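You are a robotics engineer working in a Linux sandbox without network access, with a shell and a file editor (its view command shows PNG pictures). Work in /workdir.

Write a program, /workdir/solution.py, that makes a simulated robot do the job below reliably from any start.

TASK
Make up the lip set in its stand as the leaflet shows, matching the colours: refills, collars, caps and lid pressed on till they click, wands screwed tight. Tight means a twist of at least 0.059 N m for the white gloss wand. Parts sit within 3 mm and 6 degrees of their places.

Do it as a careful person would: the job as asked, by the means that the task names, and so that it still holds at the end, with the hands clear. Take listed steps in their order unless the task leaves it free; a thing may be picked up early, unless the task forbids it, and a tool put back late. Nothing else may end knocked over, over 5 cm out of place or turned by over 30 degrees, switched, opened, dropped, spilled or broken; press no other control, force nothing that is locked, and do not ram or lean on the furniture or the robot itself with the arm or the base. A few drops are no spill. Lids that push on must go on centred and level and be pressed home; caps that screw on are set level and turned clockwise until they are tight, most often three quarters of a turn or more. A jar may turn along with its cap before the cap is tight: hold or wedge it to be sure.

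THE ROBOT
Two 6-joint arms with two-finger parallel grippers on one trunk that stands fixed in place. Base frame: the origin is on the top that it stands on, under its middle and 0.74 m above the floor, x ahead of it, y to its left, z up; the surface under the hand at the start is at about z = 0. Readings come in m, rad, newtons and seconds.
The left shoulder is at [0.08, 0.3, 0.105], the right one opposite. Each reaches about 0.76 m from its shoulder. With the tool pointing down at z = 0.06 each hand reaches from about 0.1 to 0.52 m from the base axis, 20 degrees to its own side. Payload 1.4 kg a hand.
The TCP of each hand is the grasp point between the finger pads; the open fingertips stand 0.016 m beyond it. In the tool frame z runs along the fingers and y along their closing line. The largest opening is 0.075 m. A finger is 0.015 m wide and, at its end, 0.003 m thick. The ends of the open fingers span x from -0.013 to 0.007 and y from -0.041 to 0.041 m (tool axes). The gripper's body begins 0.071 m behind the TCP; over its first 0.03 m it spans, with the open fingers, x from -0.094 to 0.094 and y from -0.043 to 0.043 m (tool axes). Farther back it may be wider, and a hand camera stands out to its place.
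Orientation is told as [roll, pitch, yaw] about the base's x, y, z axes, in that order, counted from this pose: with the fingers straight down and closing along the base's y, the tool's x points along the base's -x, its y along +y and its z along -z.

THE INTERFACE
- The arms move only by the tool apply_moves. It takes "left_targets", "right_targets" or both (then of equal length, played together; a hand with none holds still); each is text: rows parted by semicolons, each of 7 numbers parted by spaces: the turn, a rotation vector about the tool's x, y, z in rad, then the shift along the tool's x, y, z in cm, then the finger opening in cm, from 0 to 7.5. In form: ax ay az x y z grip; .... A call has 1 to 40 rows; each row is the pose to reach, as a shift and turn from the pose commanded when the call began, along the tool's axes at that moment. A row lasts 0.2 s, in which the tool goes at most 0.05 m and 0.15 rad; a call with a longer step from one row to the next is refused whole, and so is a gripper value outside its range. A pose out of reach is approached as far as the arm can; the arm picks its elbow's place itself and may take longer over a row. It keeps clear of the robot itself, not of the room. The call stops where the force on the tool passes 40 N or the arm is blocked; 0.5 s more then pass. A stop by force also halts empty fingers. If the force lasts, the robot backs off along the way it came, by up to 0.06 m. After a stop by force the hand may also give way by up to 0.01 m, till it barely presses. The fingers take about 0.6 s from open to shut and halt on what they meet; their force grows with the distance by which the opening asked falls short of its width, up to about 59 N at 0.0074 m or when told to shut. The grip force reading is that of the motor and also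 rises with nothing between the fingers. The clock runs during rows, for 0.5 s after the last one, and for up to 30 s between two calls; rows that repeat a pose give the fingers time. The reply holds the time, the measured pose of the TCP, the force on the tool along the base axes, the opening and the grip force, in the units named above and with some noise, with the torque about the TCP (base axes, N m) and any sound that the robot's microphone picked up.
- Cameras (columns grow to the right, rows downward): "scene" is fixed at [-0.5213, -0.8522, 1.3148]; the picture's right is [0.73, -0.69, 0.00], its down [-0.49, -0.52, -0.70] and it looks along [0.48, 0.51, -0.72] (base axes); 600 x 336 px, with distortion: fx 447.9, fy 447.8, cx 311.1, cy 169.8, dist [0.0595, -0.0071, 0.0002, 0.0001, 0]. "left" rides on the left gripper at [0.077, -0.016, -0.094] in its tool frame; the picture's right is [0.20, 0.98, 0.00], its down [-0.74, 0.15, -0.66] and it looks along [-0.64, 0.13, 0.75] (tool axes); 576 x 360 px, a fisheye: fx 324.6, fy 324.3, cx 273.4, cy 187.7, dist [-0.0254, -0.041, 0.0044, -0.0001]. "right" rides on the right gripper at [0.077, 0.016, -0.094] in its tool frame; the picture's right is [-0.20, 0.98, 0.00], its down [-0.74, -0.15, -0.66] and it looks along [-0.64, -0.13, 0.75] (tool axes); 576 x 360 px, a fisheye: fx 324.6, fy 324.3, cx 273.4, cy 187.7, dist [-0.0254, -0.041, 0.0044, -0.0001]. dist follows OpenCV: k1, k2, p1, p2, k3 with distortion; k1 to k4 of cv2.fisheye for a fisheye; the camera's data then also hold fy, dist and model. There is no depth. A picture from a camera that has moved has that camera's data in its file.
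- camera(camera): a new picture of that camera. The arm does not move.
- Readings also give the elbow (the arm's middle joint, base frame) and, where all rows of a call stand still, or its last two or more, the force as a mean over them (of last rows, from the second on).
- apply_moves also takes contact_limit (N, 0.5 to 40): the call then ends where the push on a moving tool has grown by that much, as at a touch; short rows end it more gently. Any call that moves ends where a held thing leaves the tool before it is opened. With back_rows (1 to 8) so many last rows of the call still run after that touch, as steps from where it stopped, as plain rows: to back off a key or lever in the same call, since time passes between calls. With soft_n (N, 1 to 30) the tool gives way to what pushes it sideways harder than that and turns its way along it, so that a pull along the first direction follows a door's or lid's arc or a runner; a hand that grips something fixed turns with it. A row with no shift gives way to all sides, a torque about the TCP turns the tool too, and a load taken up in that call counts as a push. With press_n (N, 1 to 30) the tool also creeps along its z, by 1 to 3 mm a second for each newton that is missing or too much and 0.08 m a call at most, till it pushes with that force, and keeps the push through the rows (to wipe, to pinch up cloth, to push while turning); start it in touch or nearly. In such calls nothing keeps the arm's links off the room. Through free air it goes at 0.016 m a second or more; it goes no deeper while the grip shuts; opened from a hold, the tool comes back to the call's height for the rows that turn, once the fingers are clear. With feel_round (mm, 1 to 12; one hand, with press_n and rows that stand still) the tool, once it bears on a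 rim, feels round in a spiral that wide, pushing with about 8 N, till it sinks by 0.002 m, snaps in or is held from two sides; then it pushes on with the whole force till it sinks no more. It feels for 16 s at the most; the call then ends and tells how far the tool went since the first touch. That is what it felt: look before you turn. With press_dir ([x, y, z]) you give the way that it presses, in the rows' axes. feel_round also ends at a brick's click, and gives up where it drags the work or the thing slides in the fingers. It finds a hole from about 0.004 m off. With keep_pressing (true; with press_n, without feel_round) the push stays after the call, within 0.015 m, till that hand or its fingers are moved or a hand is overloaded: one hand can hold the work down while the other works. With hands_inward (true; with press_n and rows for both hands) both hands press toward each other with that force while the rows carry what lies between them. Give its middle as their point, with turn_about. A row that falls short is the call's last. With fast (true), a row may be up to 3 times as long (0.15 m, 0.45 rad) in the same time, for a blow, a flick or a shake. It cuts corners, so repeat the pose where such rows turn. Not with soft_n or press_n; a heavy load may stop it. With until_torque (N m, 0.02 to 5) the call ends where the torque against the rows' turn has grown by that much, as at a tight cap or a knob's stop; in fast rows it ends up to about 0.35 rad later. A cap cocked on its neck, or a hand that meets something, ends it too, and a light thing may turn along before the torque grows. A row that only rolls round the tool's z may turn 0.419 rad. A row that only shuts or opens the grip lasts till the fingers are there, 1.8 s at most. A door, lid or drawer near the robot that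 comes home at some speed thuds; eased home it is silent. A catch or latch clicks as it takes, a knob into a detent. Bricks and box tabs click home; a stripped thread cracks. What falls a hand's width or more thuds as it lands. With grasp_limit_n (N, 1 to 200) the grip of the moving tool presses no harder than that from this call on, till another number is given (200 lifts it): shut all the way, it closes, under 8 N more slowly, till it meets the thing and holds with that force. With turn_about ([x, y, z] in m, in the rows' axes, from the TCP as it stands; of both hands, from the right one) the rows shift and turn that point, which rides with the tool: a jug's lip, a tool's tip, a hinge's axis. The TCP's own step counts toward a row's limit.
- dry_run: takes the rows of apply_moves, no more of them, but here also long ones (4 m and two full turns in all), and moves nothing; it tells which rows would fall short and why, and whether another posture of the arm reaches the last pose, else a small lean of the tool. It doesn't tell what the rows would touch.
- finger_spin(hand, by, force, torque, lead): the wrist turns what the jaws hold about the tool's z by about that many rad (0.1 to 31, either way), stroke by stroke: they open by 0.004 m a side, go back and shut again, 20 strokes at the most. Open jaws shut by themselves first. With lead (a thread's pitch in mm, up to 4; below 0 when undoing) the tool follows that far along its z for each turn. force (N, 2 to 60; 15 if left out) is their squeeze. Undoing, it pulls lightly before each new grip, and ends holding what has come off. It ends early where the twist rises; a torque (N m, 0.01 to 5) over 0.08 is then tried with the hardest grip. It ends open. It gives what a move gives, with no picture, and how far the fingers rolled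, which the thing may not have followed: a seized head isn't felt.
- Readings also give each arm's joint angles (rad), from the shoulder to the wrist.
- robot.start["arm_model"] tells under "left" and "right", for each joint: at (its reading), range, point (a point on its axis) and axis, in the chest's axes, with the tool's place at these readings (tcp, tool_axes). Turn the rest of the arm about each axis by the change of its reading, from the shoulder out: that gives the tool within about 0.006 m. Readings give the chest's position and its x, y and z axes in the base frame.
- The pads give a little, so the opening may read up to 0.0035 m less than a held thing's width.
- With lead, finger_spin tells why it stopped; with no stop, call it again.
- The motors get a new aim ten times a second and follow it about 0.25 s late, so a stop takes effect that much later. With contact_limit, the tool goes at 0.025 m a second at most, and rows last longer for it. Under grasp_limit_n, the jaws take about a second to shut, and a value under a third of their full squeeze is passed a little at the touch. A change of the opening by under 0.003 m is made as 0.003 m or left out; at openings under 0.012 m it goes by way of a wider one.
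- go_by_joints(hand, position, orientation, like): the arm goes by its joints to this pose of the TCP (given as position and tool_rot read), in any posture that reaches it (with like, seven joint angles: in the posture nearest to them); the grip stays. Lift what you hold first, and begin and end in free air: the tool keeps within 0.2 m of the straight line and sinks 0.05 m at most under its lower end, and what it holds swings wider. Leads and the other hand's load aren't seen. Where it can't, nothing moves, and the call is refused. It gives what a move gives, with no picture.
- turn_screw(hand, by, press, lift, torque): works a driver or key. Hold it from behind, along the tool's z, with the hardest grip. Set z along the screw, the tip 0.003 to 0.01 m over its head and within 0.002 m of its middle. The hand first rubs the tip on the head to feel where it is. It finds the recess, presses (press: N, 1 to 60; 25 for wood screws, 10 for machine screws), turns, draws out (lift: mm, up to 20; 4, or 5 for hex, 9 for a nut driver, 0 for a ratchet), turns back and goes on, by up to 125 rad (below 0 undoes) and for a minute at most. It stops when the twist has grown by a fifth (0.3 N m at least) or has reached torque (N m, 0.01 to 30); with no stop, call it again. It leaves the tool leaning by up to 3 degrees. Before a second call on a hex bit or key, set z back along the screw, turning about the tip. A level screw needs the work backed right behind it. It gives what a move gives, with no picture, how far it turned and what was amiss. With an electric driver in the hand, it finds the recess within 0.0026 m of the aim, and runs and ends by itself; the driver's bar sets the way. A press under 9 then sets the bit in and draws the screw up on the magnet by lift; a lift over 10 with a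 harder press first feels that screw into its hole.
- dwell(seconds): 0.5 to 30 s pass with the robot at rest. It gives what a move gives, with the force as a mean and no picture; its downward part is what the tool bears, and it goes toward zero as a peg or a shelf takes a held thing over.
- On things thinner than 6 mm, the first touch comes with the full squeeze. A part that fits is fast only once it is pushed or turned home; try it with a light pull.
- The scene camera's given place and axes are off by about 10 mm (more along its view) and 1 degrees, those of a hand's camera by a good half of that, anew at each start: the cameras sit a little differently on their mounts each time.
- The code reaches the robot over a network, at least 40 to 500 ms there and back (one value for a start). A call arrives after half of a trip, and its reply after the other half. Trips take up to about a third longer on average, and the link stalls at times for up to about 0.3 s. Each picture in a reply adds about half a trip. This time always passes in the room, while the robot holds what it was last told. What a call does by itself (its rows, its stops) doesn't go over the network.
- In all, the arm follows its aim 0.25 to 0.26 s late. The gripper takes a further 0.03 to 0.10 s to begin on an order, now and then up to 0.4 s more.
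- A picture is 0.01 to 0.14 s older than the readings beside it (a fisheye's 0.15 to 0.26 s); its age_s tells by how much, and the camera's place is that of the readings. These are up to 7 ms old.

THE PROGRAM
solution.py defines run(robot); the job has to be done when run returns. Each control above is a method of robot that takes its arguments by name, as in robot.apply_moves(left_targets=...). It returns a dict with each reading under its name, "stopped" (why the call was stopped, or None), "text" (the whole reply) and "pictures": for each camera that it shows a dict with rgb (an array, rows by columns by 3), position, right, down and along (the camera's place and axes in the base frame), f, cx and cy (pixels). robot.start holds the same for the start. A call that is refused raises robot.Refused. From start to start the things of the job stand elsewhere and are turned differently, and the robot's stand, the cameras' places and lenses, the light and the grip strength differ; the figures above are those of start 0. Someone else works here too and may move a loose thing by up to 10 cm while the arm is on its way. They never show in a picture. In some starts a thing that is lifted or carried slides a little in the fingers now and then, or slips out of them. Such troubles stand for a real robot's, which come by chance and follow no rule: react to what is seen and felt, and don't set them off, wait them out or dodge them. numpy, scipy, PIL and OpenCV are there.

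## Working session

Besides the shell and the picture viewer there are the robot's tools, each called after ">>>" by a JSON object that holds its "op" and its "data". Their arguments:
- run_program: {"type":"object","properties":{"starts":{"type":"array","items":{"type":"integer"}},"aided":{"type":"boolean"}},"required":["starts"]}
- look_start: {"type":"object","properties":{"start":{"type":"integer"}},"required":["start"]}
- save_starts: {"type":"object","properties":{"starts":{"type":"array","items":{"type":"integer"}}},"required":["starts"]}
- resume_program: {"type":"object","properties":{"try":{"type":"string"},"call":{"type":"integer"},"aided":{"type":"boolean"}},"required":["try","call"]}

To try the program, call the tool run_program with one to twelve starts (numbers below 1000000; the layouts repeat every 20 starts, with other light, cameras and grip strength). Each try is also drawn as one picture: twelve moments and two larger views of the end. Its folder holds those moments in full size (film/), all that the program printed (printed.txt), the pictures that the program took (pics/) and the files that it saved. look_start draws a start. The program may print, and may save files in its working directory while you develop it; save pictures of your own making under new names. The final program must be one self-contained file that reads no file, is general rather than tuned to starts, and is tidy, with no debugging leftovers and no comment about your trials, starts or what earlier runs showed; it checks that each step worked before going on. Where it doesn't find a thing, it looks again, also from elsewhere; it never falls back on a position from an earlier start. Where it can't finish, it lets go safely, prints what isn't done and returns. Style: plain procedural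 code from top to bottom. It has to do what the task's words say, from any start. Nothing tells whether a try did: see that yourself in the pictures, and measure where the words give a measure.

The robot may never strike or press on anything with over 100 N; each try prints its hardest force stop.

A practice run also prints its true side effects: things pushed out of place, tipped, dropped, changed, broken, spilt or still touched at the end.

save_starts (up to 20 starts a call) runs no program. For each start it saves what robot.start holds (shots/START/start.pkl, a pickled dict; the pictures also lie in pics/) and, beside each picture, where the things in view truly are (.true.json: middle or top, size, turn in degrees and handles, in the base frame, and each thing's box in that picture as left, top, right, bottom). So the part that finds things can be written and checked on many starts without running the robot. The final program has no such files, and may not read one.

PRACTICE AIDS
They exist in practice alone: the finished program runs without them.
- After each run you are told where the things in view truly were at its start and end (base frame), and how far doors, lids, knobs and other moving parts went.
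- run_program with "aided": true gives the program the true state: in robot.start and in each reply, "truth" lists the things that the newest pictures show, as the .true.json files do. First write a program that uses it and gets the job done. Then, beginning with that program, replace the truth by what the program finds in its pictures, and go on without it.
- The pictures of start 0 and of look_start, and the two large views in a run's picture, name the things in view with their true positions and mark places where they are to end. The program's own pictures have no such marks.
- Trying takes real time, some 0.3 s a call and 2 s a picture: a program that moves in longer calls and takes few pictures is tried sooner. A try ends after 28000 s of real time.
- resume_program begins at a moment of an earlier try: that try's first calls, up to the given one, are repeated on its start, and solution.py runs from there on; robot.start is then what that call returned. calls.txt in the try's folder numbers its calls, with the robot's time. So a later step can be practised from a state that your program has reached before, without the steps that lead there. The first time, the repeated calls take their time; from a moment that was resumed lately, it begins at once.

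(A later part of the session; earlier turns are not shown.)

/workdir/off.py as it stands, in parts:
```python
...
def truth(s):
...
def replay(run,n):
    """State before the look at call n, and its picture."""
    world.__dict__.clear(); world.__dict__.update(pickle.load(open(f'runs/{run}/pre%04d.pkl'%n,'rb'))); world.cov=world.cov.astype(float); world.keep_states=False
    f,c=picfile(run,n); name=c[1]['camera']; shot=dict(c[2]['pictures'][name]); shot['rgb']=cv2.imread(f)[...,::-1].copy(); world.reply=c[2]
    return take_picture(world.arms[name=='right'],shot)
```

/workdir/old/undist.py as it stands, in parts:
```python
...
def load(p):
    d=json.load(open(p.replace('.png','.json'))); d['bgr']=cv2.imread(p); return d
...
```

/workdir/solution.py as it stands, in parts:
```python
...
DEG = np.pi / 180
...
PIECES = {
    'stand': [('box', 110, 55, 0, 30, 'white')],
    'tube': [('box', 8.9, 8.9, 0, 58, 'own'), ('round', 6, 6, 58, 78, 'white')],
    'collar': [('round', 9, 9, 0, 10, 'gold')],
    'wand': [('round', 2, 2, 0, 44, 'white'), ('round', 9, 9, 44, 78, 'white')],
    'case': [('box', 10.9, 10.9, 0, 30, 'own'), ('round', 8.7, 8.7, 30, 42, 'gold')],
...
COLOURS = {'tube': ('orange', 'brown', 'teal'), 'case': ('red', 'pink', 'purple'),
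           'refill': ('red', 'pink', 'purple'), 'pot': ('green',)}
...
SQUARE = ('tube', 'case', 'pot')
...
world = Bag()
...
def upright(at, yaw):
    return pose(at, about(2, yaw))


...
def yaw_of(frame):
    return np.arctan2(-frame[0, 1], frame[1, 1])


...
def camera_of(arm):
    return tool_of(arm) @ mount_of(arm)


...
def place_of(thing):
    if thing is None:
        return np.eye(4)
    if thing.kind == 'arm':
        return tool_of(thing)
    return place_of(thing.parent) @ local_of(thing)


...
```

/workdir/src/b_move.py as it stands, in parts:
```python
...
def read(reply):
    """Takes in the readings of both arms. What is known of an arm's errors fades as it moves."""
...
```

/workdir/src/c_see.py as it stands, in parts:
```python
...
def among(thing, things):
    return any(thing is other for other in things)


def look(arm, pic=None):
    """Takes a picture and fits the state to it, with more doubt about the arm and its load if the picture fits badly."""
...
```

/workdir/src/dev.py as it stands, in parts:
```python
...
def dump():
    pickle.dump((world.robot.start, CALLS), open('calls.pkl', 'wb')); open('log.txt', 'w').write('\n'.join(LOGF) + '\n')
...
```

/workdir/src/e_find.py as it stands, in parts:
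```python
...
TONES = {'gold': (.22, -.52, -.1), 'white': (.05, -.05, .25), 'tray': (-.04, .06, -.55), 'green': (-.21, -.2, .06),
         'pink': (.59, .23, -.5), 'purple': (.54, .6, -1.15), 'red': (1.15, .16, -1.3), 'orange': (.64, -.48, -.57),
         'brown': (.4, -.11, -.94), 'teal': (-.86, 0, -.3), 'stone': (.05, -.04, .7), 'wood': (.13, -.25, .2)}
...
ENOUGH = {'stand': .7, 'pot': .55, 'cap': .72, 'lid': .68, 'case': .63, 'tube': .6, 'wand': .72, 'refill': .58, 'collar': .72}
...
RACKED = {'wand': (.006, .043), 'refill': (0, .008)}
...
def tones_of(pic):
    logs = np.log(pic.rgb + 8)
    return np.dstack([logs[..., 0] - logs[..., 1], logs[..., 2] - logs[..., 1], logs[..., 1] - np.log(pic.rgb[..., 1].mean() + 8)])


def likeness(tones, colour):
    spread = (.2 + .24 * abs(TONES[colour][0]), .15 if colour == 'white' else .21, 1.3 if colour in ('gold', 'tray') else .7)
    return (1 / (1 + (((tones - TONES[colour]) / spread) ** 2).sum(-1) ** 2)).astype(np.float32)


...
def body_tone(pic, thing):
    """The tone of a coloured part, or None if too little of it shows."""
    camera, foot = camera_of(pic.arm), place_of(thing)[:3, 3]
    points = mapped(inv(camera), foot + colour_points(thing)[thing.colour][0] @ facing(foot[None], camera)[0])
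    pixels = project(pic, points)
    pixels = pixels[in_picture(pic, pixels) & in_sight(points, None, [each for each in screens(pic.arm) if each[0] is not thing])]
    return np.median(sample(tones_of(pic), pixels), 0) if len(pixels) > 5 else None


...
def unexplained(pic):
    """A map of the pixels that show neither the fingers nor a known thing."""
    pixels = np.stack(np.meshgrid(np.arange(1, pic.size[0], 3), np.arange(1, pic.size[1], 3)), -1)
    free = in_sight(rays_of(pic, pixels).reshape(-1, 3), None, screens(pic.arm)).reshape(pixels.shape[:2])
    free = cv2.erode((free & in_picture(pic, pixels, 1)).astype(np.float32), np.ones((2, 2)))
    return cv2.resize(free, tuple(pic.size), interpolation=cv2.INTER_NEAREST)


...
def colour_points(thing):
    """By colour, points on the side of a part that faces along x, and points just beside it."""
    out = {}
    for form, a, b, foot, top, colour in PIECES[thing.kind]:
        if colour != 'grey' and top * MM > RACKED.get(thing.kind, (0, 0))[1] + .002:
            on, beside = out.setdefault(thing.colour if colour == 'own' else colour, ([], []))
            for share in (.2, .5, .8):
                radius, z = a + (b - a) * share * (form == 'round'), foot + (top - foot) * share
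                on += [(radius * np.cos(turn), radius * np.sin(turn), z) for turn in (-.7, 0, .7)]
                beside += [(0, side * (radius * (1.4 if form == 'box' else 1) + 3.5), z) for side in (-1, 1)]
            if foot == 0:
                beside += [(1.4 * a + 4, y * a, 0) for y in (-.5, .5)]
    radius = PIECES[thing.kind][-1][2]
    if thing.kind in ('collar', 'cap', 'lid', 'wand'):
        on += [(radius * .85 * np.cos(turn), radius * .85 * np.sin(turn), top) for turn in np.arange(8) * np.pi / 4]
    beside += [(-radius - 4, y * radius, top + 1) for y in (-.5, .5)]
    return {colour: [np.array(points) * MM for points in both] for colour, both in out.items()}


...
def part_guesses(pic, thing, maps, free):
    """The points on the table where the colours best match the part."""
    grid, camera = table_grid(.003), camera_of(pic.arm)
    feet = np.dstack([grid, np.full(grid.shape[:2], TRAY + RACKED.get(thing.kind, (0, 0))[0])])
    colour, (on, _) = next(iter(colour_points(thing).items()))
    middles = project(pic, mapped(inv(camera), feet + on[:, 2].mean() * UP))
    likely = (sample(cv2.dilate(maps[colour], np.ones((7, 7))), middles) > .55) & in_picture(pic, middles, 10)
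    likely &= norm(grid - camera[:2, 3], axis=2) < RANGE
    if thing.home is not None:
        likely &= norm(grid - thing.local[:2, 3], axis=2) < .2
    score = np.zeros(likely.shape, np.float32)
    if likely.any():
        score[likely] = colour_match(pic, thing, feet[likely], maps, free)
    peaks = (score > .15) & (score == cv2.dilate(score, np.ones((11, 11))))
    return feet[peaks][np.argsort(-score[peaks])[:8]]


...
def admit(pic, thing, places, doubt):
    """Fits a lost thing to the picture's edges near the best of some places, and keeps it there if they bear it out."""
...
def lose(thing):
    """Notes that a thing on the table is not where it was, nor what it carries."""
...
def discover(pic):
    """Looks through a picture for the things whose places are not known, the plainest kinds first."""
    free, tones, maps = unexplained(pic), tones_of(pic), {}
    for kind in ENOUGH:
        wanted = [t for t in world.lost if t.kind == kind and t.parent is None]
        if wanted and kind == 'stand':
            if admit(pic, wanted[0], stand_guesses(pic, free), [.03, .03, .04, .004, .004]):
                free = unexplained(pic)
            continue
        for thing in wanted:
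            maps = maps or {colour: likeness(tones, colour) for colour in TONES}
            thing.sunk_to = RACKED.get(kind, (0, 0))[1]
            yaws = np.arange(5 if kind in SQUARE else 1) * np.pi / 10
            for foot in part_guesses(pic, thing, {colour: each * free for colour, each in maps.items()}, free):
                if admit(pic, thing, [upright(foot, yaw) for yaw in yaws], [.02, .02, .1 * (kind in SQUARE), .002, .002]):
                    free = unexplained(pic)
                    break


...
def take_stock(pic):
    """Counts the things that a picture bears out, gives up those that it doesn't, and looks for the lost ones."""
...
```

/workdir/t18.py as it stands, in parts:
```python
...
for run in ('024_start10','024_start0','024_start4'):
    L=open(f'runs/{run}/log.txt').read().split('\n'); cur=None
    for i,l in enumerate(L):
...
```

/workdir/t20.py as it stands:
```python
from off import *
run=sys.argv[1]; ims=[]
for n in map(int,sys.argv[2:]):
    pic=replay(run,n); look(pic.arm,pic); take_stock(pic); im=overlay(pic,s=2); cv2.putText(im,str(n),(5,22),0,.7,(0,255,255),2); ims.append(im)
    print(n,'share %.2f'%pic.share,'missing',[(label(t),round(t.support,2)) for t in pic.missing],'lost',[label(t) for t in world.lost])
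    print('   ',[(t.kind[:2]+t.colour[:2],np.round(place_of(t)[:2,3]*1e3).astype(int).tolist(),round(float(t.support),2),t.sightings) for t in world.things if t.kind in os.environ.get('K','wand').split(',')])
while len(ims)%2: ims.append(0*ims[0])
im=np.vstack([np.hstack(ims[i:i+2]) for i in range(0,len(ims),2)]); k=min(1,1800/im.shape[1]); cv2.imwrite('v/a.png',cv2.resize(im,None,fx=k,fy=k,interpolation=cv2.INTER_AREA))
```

View /workdir/v/a.png

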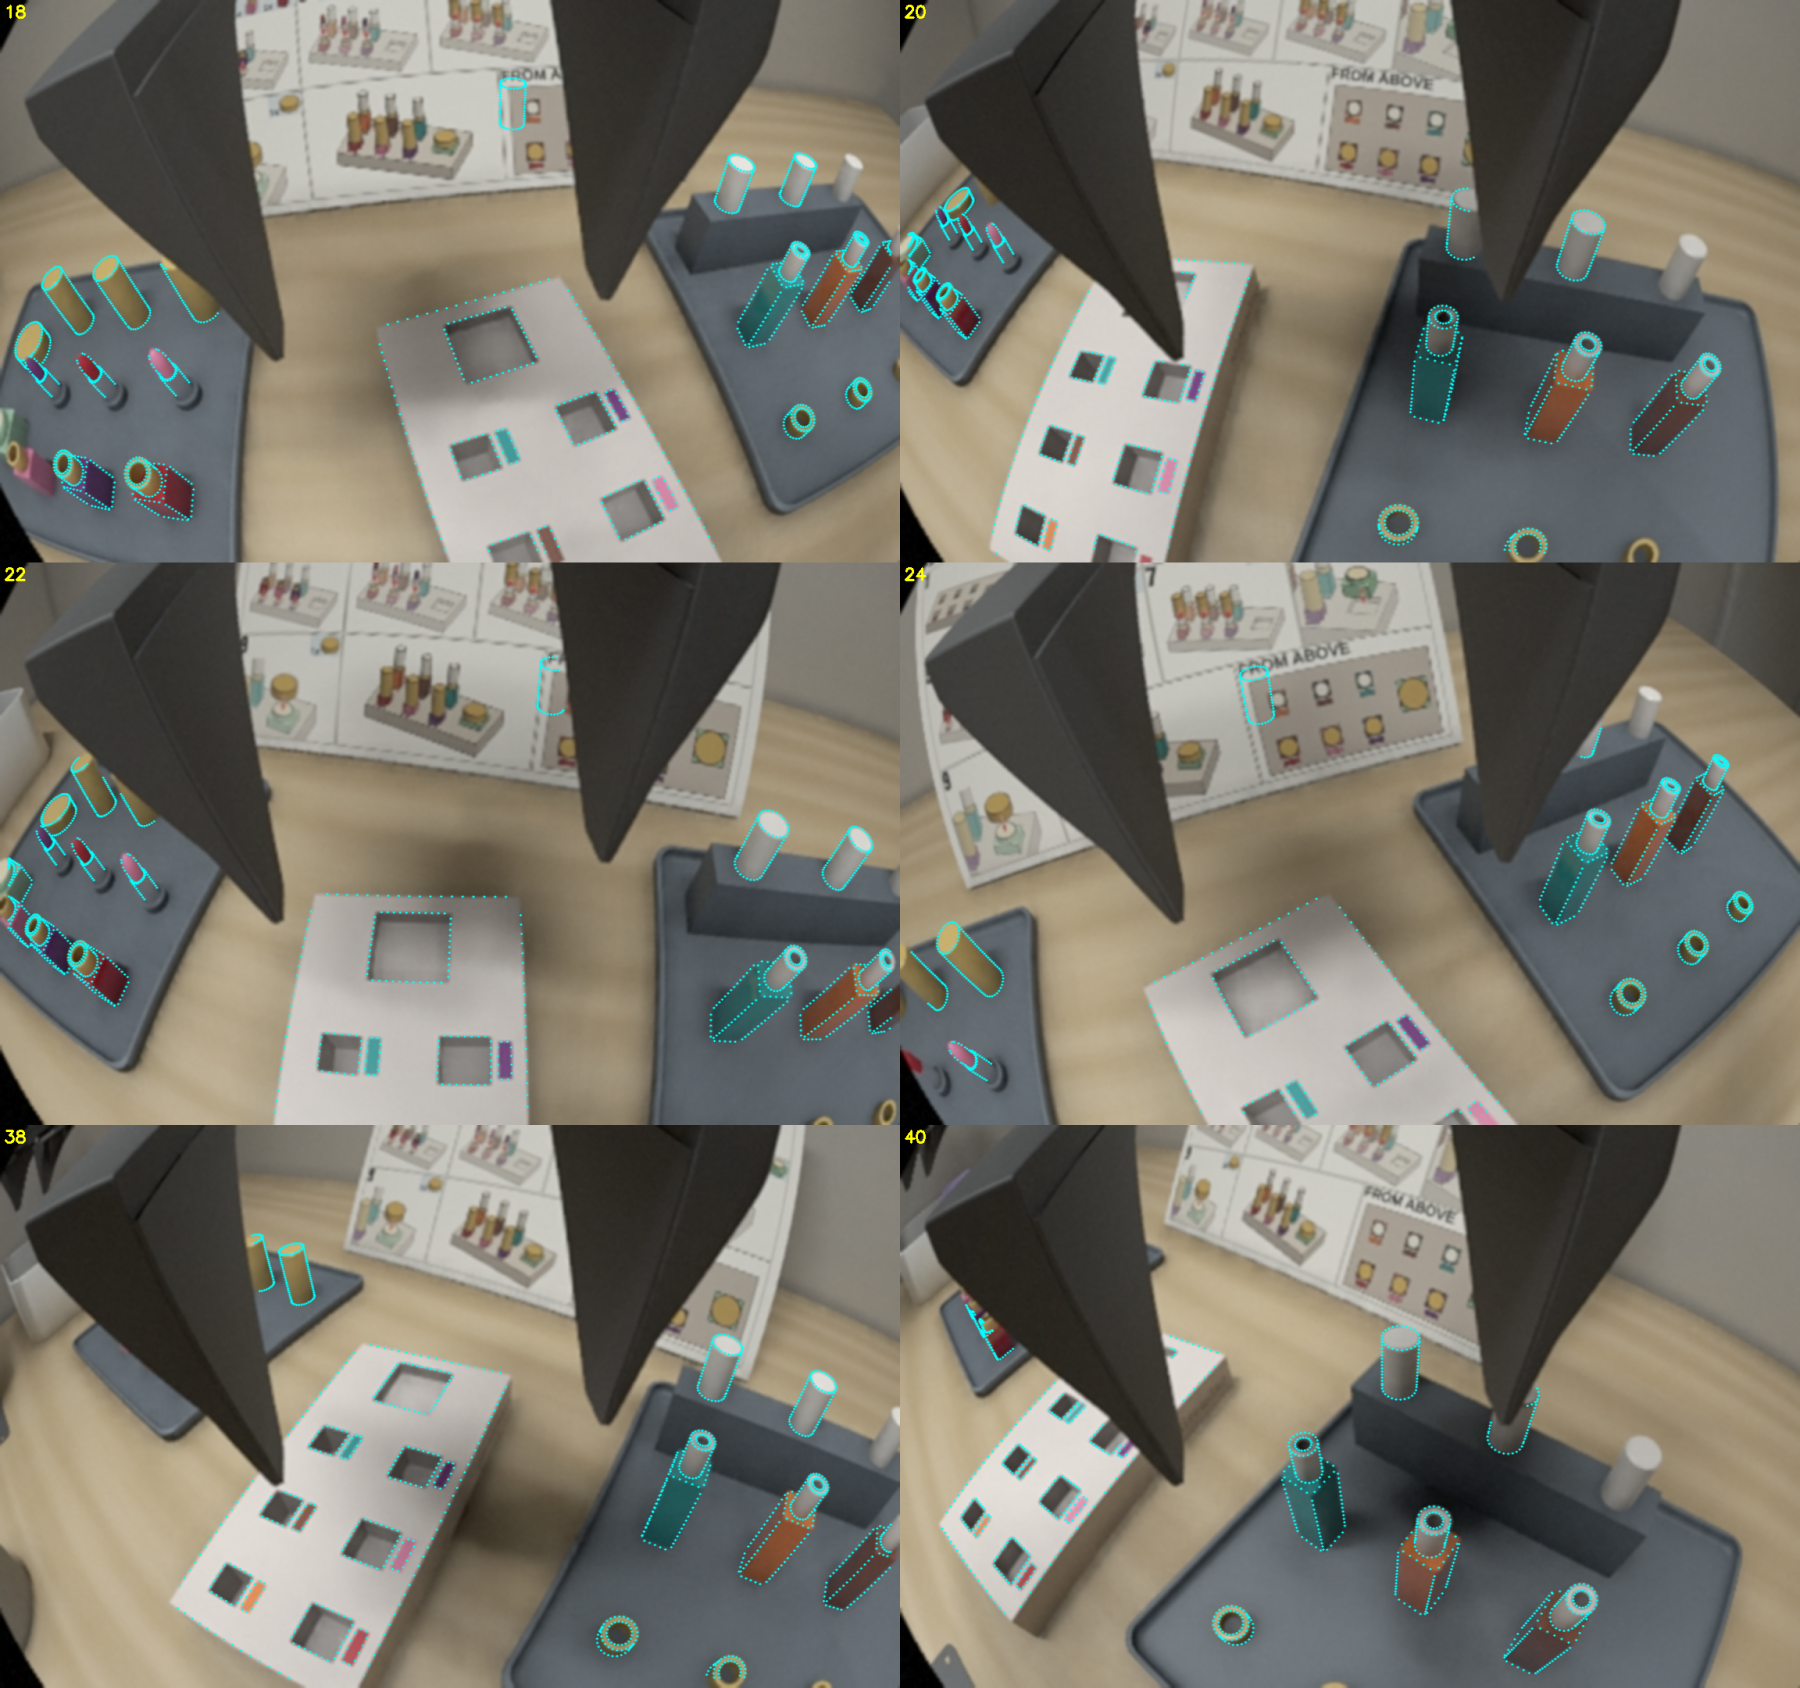

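```bash
cd /workdir; K=case,refill python t20.py 026_start17 5 7 9 11 13 27; python - <<'E'
from off import *
print([(k,c,np.round(T[:2,3]*1e3)) for k,c,T in truth(17) if k in('case',)])
for kind in PIECES:
    P=np.array([T[:2,3] for s in range(20) for k,c,T in truth(s) if k==kind]); print(kind,P.min(0)*1e3,P.max(0)*1e3)
E
cat lay.py
```

```text
5 share 1.00 missing [] lost ['orange tube', 'brown tube', 'teal tube', 'gold collar', 'gold collar', 'gold collar', 'white wand', 'white wand', 'white wand', 'red case', 'purple case', 'red refill', 'green pot', 'gold lid']
    [('capi', [253, 125], 0.82, 1), ('repi', [324, 131], 0.65, 1), ('repu', [314, 256], 0.63, 1)]
7 share 0.86 missing [] lost ['orange tube', 'brown tube', 'teal tube', 'gold collar', 'gold collar', 'gold collar', 'white wand', 'white wand', 'white wand', 'red case', 'gold lid']
    [('capi', [257, 126], 0.91, 2), ('repi', [327, 129], 0.54, 2), ('repu', [321, 255], 0.74, 2), ('capu', [254, 189], 0.78, 1), ('rere', [324, 193], 0.71, 1)]
9 share 0.73 missing [] lost ['orange tube', 'brown tube', 'teal tube', 'gold collar', 'gold collar', 'gold collar', 'white wand', 'white wand', 'white wand', 'red case']
    [('capi', [257, 126], 0.65, 3), ('repi', [327, 129], 0.76, 3), ('repu', [321, 254], 0.57, 3), ('capu', [254, 188], 0.79, 2), ('rere', [324, 192], 0.69, 1)]
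11 share 0.81 missing [] lost ['orange tube', 'brown tube', 'teal tube', 'gold collar', 'gold collar', 'gold collar', 'white wand', 'white wand', 'white wand', 'red case']
    [('capi', [257, 126], 0.9, 4), ('repi', [327, 129], 0.61, 4), ('repu', [321, 254], 0.59, 4), ('capu', [254, 188], 0.75, 3), ('rere', [324, 192], 0.57, 2)]
13 share 0.79 missing [] lost ['orange tube', 'brown tube', 'teal tube', 'gold collar', 'gold collar', 'gold collar', 'white wand', 'white wand', 'white wand', 'red case']
    [('capi', [257, 126], 0.69, 5), ('repi', [327, 129], 0.58, 5), ('repu', [322, 254], 0.53, 5), ('capu', [254, 189], 0.78, 4), ('rere', [324, 192], 0.63, 3)]
27 share 0.75 missing [] lost ['red case']
    [('capi', [257, 127], 0.8, 9), ('repi', [327, 130], 0.82, 9), ('repu', [322, 255], 0.76, 6), ('capu', [254, 189], 0.73, 5), ('rere', [324, 192], 0.64, 6)]
[('case', 'red', array([265., 125.])), ('case', 'pink', array([261., 249.])), ('case', 'purple', array([263., 187.]))]
stand [ 230. -178.] [436.  56.]
tube [ 279. -487.] [ 400. -130.]
collar [ 209.38 -478.47] [ 330.1  -132.44]
wand [ 350.61 -495.77] [ 471.9  -127.49]
case [208.  21.] [326. 360.]
refill [278.  22.] [396. 365.]
cap [347.98  23.44] [465.91 369.77]
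pot [235. 202.] [348. 419.]
lid [324.99 203.57] [438.   425.28]
import json,glob,numpy as np
def layout(s):
    d={}
    for f in sorted(glob.glob(f'shots/{s}/pics/*.true.json')):
        for t in json.load(open(f))['things']:
            L=d.setdefault(t['name'],[])
            if not any(np.allclose(t['centre'],u['centre'],atol=.002) for u in L): L.append(t)
    return d
if __name__=='__main__':
    names=set()
    for s in range(20):
        d=layout(s); names|=set(d)
        print(s,' | '.join(f"{n.replace('lipstick ','').replace('gloss ','').replace('stone lip set ','')} "+' '.join('(%d,%d)'%(t['centre'][0]*1e3,t['centre'][1]*1e3) for t in L)+(' y%d'%L[0]['yaw'] if 'stand' in n or 'pot' in n or 'teal' in n else '') for n,L in d.items()))
    print(names)
```

View /workdir/v/a.png

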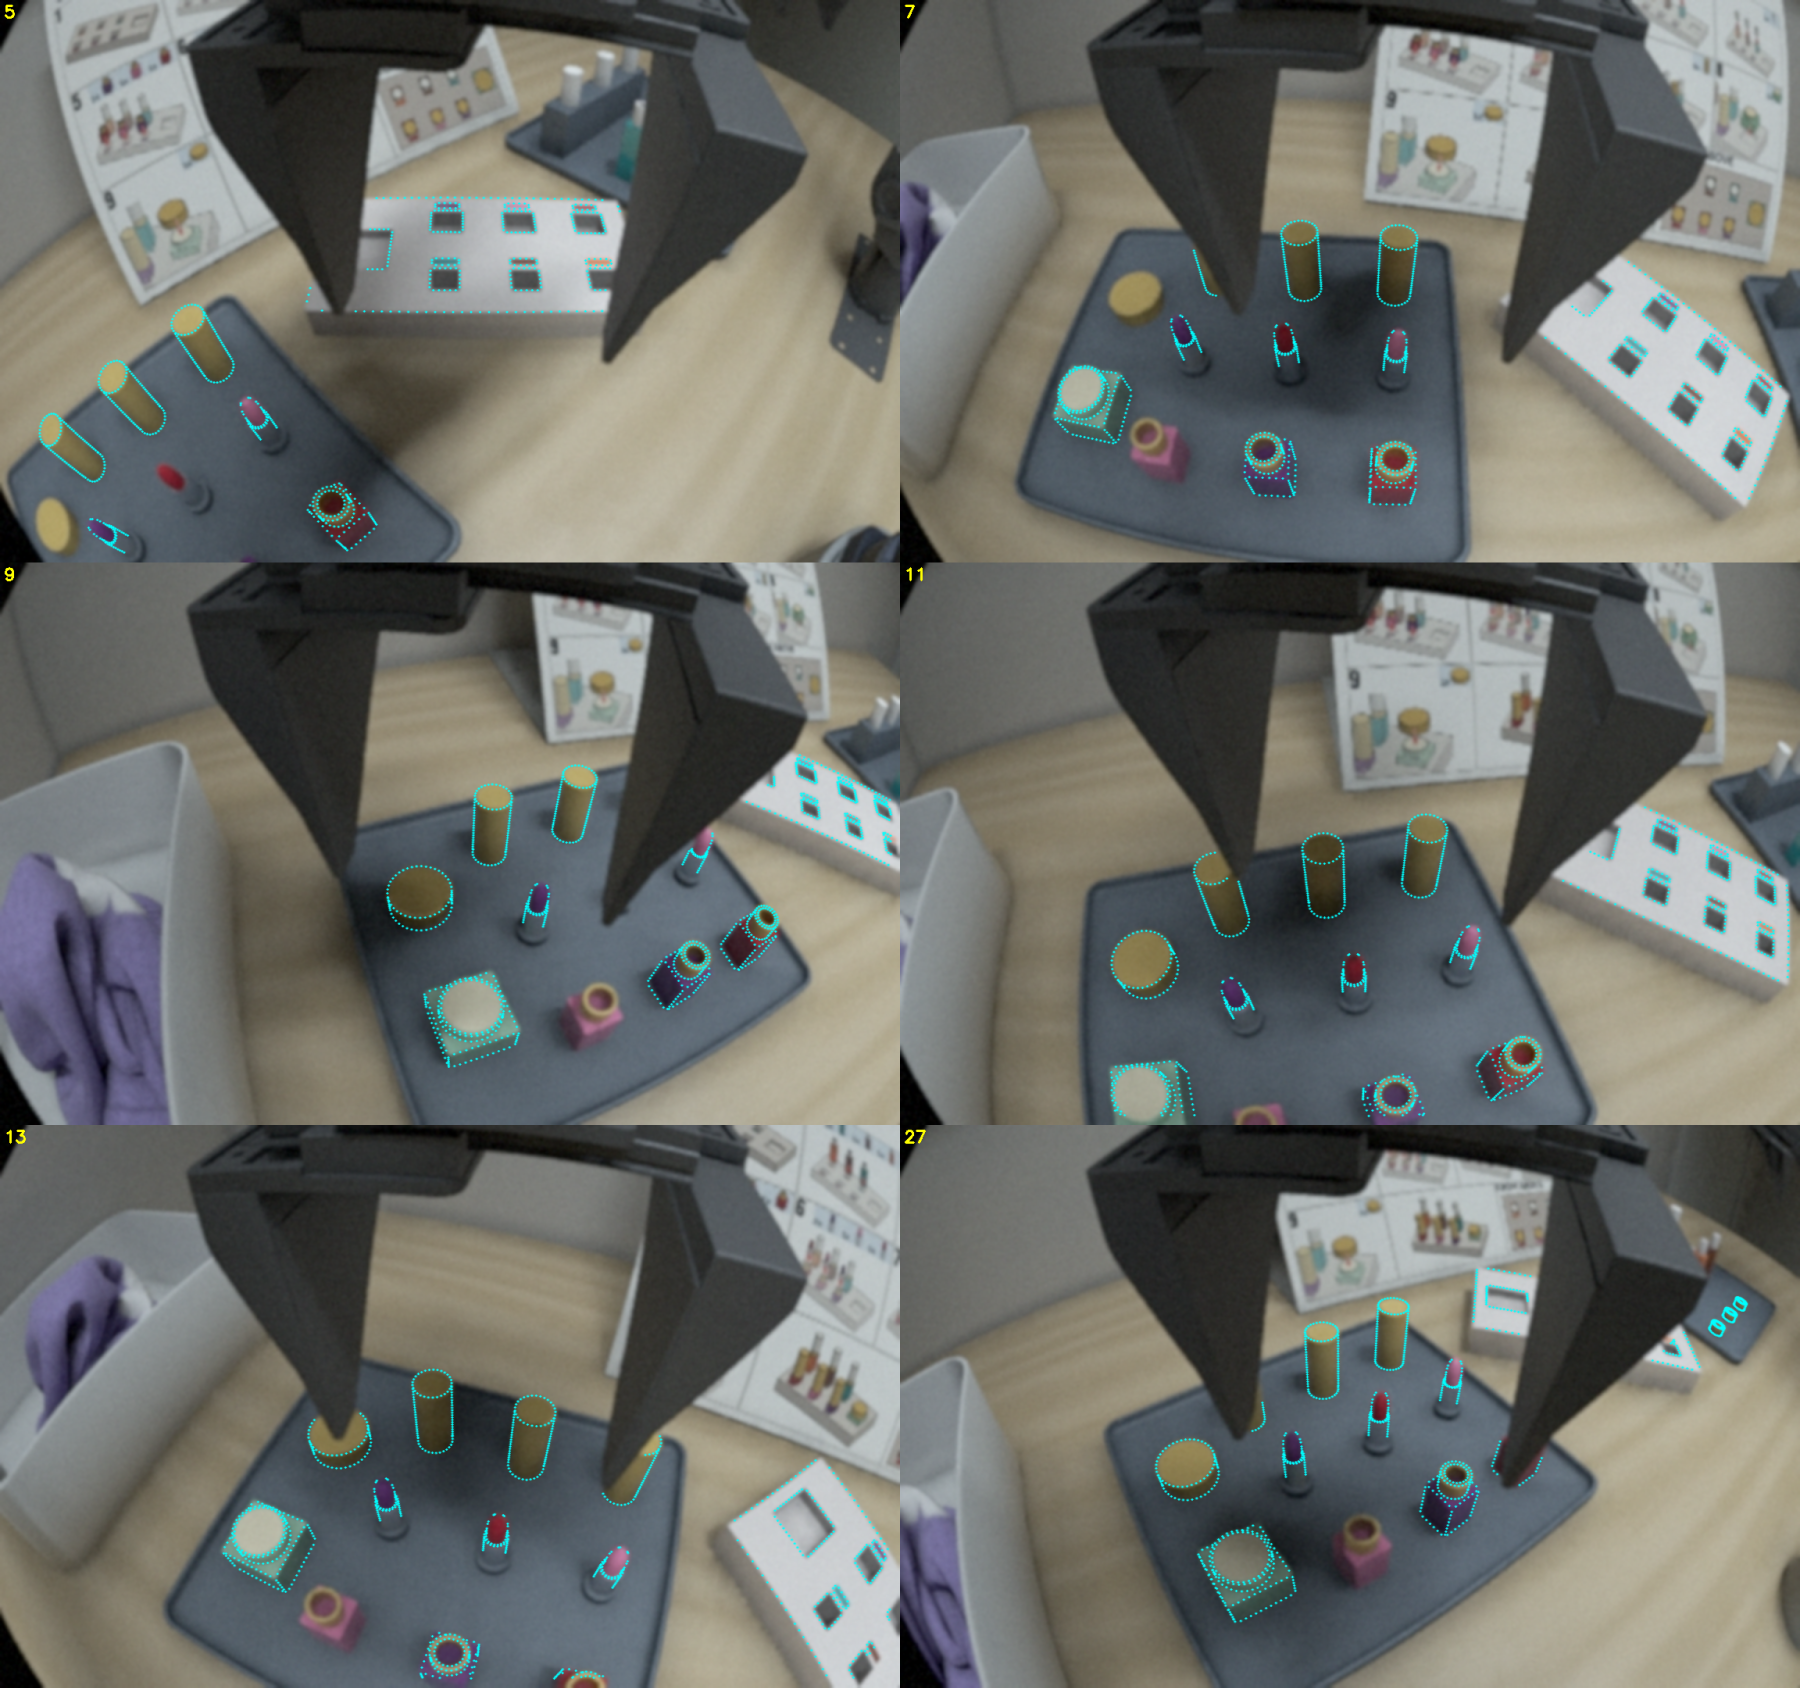

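```bash
cd /workdir; cp -r src old/src_ctx5; python - <<'E'
import re
p='src/e_find.py'; s=open(p).read()
s=s.replace("colour_points(thing)[thing.colour][0] @","colour_points(thing)['own'][0] @")
s=s.replace("out.setdefault(thing.colour if colour == 'own' else colour, ([], []))","out.setdefault(colour, ([], []))")
s=s.replace("""            maps = maps or {colour: likeness(tones, colour) for colour in TONES}
""","""            maps = maps or {colour: likeness(tones, colour) for colour in TONES}
            maps['own'] = np.max([maps[colour] for colour in COLOURS.get(kind, ['gold'])], 0)
""")
s=s.replace("""    return feet[peaks][np.argsort(-score[peaks])[:8]]""","""    world.scores = np.sort(score[peaks])[::-1]
    return feet[peaks][np.argsort(-score[peaks])[:8]]""")
open(p,'w').write(s)
E
cat > t21.py <<'E'
from off import *
# true/false statistics of the detector
out=[]; E=dict(ENOUGH)
for run in sys.argv[2:]:
    s=int(run.split('start')[1]); T=truth(s)
    ns=[int(l.split()[0][1:]) for l in open(f'runs/{run}/log.txt') if ' view ' in l]; ns=[n for n in ns if n<100][:14]
    for n in ns:
        pic=replay(run,n); look(pic.arm,pic); take_stock(pic); base=pickle.dumps({k:v for k,v in world.__dict__.items()}); name=pic.arm.name
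        tones=tones_of(pic); maps={c:likeness(tones,c) for c in TONES}
        for ki,kind in enumerate(list(E)[1:]):
            world.__dict__.update(pickle.loads(base)); pic.arm=world.arms[name=='right']
            for t in list(world.things):
                if t.kind in list(E)[1+ki:]: lose(t)
            t=[t for t in world.lost if t.kind==kind][0]; t.home=None; t.sunk_to=RACKED.get(kind,(0,0))[1]
            maps['own']=np.max([maps[c] for c in COLOURS.get(kind,['gold'])],0); free=unexplained(pic)
            G=part_guesses(pic,t,{c:m*free for c,m in maps.items()},free); S=world.scores; ENOUGH[kind]=1e-6
            for foot,sc in zip(G,S):
                x,cov=world.x.copy(),world.cov.copy(); t.home=None
                if admit(pic,t,[upright(foot,y) for y in np.arange(5 if kind in SQUARE else 1)*np.pi/10],[.02,.02,.1*(kind in SQUARE),.002,.002]):
                    p=place_of(t)[:2,3]; d=min(norm(P[:2,3]-p) for k,c,P in T if k==kind); out.append((run,n,kind,float(sc),float(t.support),d,p,norm(p-camera_of(pic.arm)[:2,3]))); lose(t)
                world.x,world.cov=x,cov
            ENOUGH.update(E)
    pickle.dump(out,open(sys.argv[1],'wb'))
E
export OMP_NUM_THREADS=1 OPENBLAS_NUM_THREADS=1
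nohup python t21.py det1.pkl 026_start{1,2,5,6,7,9} 024_start{0,1} > t21a.out 2>&1 &
nohup python t21.py det2.pkl 026_start{10,13,14,15,17,19} 024_start{4,10} > t21b.out 2>&1 &
sleep 2; grep -n 'SETBACK\|====\|view' runs/026_start19/log.txt | tail -50 | cut -c1-150
```

```text
648:[884 1416s] SETBACK the green pot is not where it was
651:[887 1422s] view left [0.29 0.19 0.17] known 20 unsure ['green pot']
653:[889 1425s] view left [0.29 0.19 0.17] known 20 unsure ['green pot']
655:[891 1428s] view left [0.25 0.14 0.17] known 20 unsure ['green pot']
657:[893 1431s] view left [0.25 0.14 0.17] known 20 unsure ['green pot']
659:[895 1435s] view left [0.31 0.26 0.17] known 20 unsure ['green pot']
661:[897 1438s] view left [0.36 0.25 0.17] known 20 unsure ['green pot']
663:[899 1443s] view left [0.26 0.32 0.17] known 20 unsure ['green pot']
665:[901 1446s] view left [0.22 0.27 0.17] known 20 unsure ['green pot']
667:[904 1456s] view right [ 0.23 -0.05  0.17] known 20 unsure ['green pot']
669:[907 1467s] view left [0.29 0.39 0.17] known 20 unsure ['green pot']
671:[909 1471s] view left [0.23 0.05 0.17] known 20 unsure ['green pot']
673:[912 1481s] view right [ 0.25 -0.14  0.17] known 20 unsure ['green pot']
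675:[914 1484s] view right [ 0.25 -0.14  0.17] known 20 unsure ['green pot']
677:[916 1486s] view right [ 0.29 -0.19  0.17] known 20 unsure ['green pot']
679:[918 1490s] view right [ 0.29 -0.19  0.17] known 20 unsure ['green pot']
681:[920 1494s] view right [ 0.22 -0.27  0.17] known 20 unsure ['green pot']
683:[922 1498s] view right [ 0.31 -0.26  0.17] known 20 unsure ['green pot']
685:[924 1502s] view right [ 0.26 -0.32  0.17] known 20 unsure ['green pot']
687:[926 1506s] view right [ 0.36 -0.25  0.17] known 20 unsure ['green pot']
689:[928 1512s] view right [ 0.29 -0.39  0.17] known 20 unsure ['green pot']
691:[931 1522s] view left [0.26 0.14 0.17] known 20 unsure ['green pot']
693:[933 1525s] view left [0.26 0.14 0.17] known 20 unsure ['green pot']
695:[935 1529s] view left [0.3  0.2  0.17] known 20 unsure ['green pot']
697:[937 1534s] view left [0.32 0.33 0.17] known 20 unsure ['green pot']
699:[939 1537s] view left [0.27 0.27 0.17] known 20 unsure ['green pot']
701:[941 1541s] view left [0.22 0.09 0.17] known 20 unsure ['green pot']
703:[943 1545s] view left [0.22 0.23 0.17] known 20 unsure ['green pot']
705:[945 1548s] view left [0.22 0.09 0.17] known 20 unsure ['green pot']
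707:[948 1556s] view right [ 0.22 -0.09  0.17] known 20 unsure ['green pot']
709:[950 1558s] view right [ 0.26 -0.14  0.17] known 20 unsure ['green pot']
711:[952 1561s] view right [ 0.18 -0.01  0.17] known 20 unsure ['green pot']
713:[954 1566s] view right [ 0.22 -0.09  0.17] known 20 unsure ['green pot']
715:[956 1568s] view right [ 0.26 -0.14  0.17] known 20 unsure ['green pot']
717:[959 1577s] view left [0.18 0.01 0.17] known 20 unsure ['green pot']
719:[962 1586s] view right [ 0.3  -0.2   0.17] known 20 unsure ['green pot']
721:[964 1590s] view right [ 0.22 -0.23  0.17] known 20 unsure ['green pot']
723:[966 1592s] view right [ 0.27 -0.27  0.17] known 20 unsure ['green pot']
725:[968 1594s] view right [ 0.32 -0.33  0.17] known 20 unsure ['green pot']
726:[968 1594s] SETBACK not found: green pot
729:[971 1604s] view left [0.29 0.19 0.17] known 20 unsure ['green pot']
731:[973 1607s] view left [0.29 0.19 0.17] known 20 unsure ['green pot']
733:[975 1609s] view left [0.25 0.14 0.17] known 21 unsure ['green pot']
735:[977 1612s] view left [0.25 0.14 0.17] known 21 unsure []
736:[977 1612s] ==== gold cap purple case left tilt 16.00 cost 0.60 spot None
739:[981 1618s] SETBACK the green pot is not where it was
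742:[984 1624s] view left [0.29 0.19 0.17] known 21 unsure ['green pot']
744:[986 1627s] view left [0.29 0.19 0.17] known 21 unsure []
745:[986 1627s] ==== gold cap purple case left tilt 16.00 cost 0.60 spot None
748:[990 1633s] SETBACK the green pot is not where it was
```

```bash
cd /workdir; grep -n -B3 'SETBACK' runs/026_start19/log.txt | cut -c1-170 | head -50; K=pot python t20.py 026_start19 887 889 891 895 899 981
```

```text
619-[853 1367s] ==== gold cap purple case left tilt 16.00 cost 0.60 spot None
620-[855 1372s]       look left share 0.77  missing [] held  cpu 0.18
621-[857 1375s]       look left share 0.60  missing [] held  cpu 0.13
622:[857 1375s] SETBACK the green pot is not where it was
--
632-[868 1392s]       look left share 0.72  missing [] held  cpu 0.10
633-[868 1392s] pick h 29.00 miss [ 4.1  -7.72  5.54  0.43 -0.81  1.09] sup 0.95
634-[870 1394s]       look left share 0.73  missing [] held  cpu 0.09
635:[870 1394s] SETBACK the green pot is not where it was
--
645-[882 1414s]       look left share 0.70  missing [] held  cpu 0.09
646-[882 1414s] pick h 29.00 miss [-2.06 -4.14  1.19 -0.29  1.05 -0.98] sup 0.92
647-[884 1416s]       look left share 0.66  missing [] held  cpu 0.09
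648:[884 1416s] SETBACK the green pot is not where it was
--
723-[966 1592s] view right [ 0.27 -0.27  0.17] known 20 unsure ['green pot']
724-[968 1594s]       look right share 0.89  missing [] held  cpu 0.21
725-[968 1594s] view right [ 0.32 -0.33  0.17] known 20 unsure ['green pot']
726:[968 1594s] SETBACK not found: green pot
--
736-[977 1612s] ==== gold cap purple case left tilt 16.00 cost 0.60 spot None
737-[979 1615s]       look left share 0.76  missing [] held  cpu 0.16
738-[981 1618s]       look left share 0.65  missing [] held  cpu 0.10
739:[981 1618s] SETBACK the green pot is not where it was
--
745-[986 1627s] ==== gold cap purple case left tilt 16.00 cost 0.60 spot None
746-[988 1631s]       look left share 0.76  missing [] held  cpu 0.17
747-[990 1633s]       look left share 0.70  missing [] held  cpu 0.10
748:[990 1633s] SETBACK the green pot is not where it was
887 share 0.90 missing [] lost ['green pot']
    []
889 share 0.94 missing [] lost ['green pot']
    []
891 share 0.91 missing [] lost ['green pot']
    []
895 share 0.93 missing [] lost ['green pot']
    []
899 share 0.89 missing [] lost ['green pot']
    []
981 share 0.65 missing [] lost ['green pot']
    []
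```

View /workdir/v/a.png

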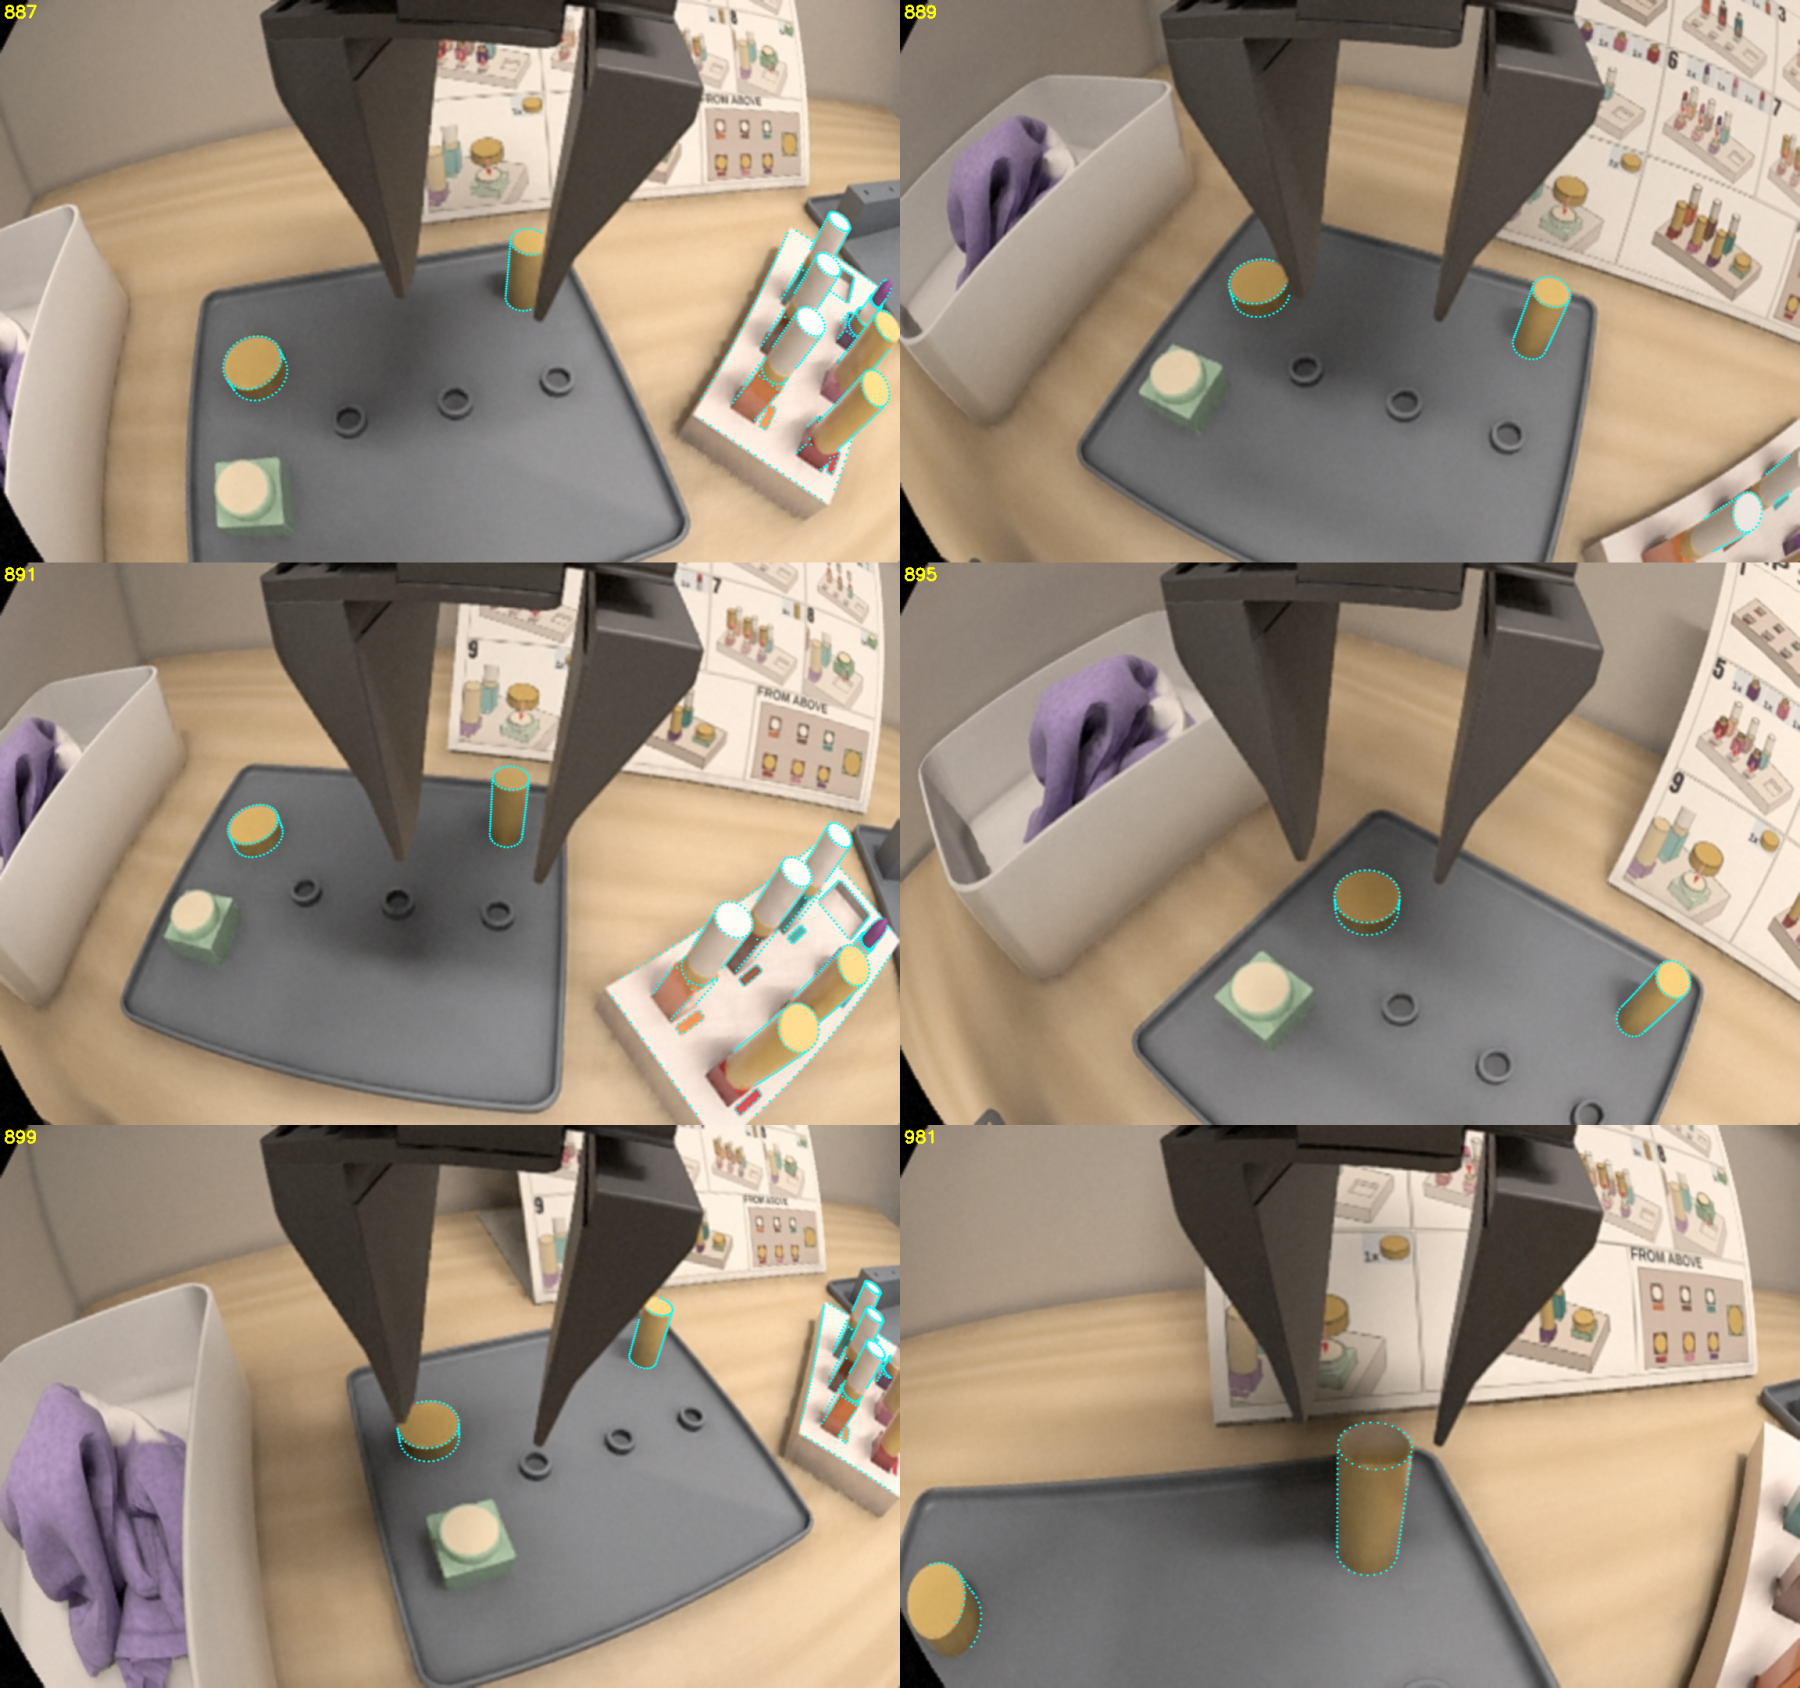

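```bash
cd /workdir; python - <<'E'
from off import *
print([(k,np.round(T[:2,3]*1e3)) for k,c,T in truth(19) if k in('pot','lid','cap')])
last=None
for f in sorted(glob.glob('runs/026_start19/pre*.pkl')):
    world.__dict__.update(pickle.load(open(f,'rb')))
    t=[t for t in world.things+world.lost if t.kind=='pot'][0]; p=place_of(t); k=(tuple(np.round(p[:3,3]*100)),among(t,world.lost))
    if k!=last: print(f[-8:-4],p[:3,3]*1e3,yaw_of(p)/DEG,t.sightings,'lost'*k[1],'%.2f'%t.support)
    last=k
E
cat t21a.out t21b.out
```

```text
[('cap', array([398., 132.])), ('cap', array([398., 256.])), ('cap', array([398., 194.])), ('pot', array([283., 313.])), ('lid', array([373., 313.]))]
0005 [0. 0. 0.] -0.0 0 lost 0.00
0007 [511.84 140.21   5.  ] 69.77495068307661 1  0.57
0009 [513.7  127.69   5.  ] 67.54699917681803 2  0.64
0011 [511.94 118.56   5.01] 66.46261891728314 2  0.28
0013 [511.62 118.75   5.03] 66.53102341884228 0 lost 0.52
0016 [512.18 119.49   5.  ] 66.71625953676973 0 lost 0.52
0053 [518.54 115.74   4.58] 58.67253545301035 1  0.59
0056 [512.33 117.33   8.74] 58.31297938486513 2  0.53
0860 [506.81 117.11   9.19] 58.19625338602463 0 lost 0.35
0864 [511.65 120.47   5.01] -1.8667073872298983 1  0.56
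0866 [513.23 120.3    3.54] -1.8761649664704052 2  0.58
0873 [513.34 120.25   3.17] -2.163247496931463 0 lost 0.37
0877 [511.63 121.61   5.54] -5.946338331884815 1  0.56
0879 [515.06 121.31   2.92] -6.412454650505054 2  0.65
0882 [514.14 121.23   3.5 ] -6.326922875760419 2  0.47
0887 [513.75 121.25   3.65] -6.362955898223802 0 lost 0.31
0977 [512.65 119.64   4.79] 77.63579137870215 1  0.55
0984 [513.33 119.45   4.2 ] 77.12477468036009 0 lost 0.36
0986 [513.54 131.22   5.15] 54.82429495593486 1  0.59
```

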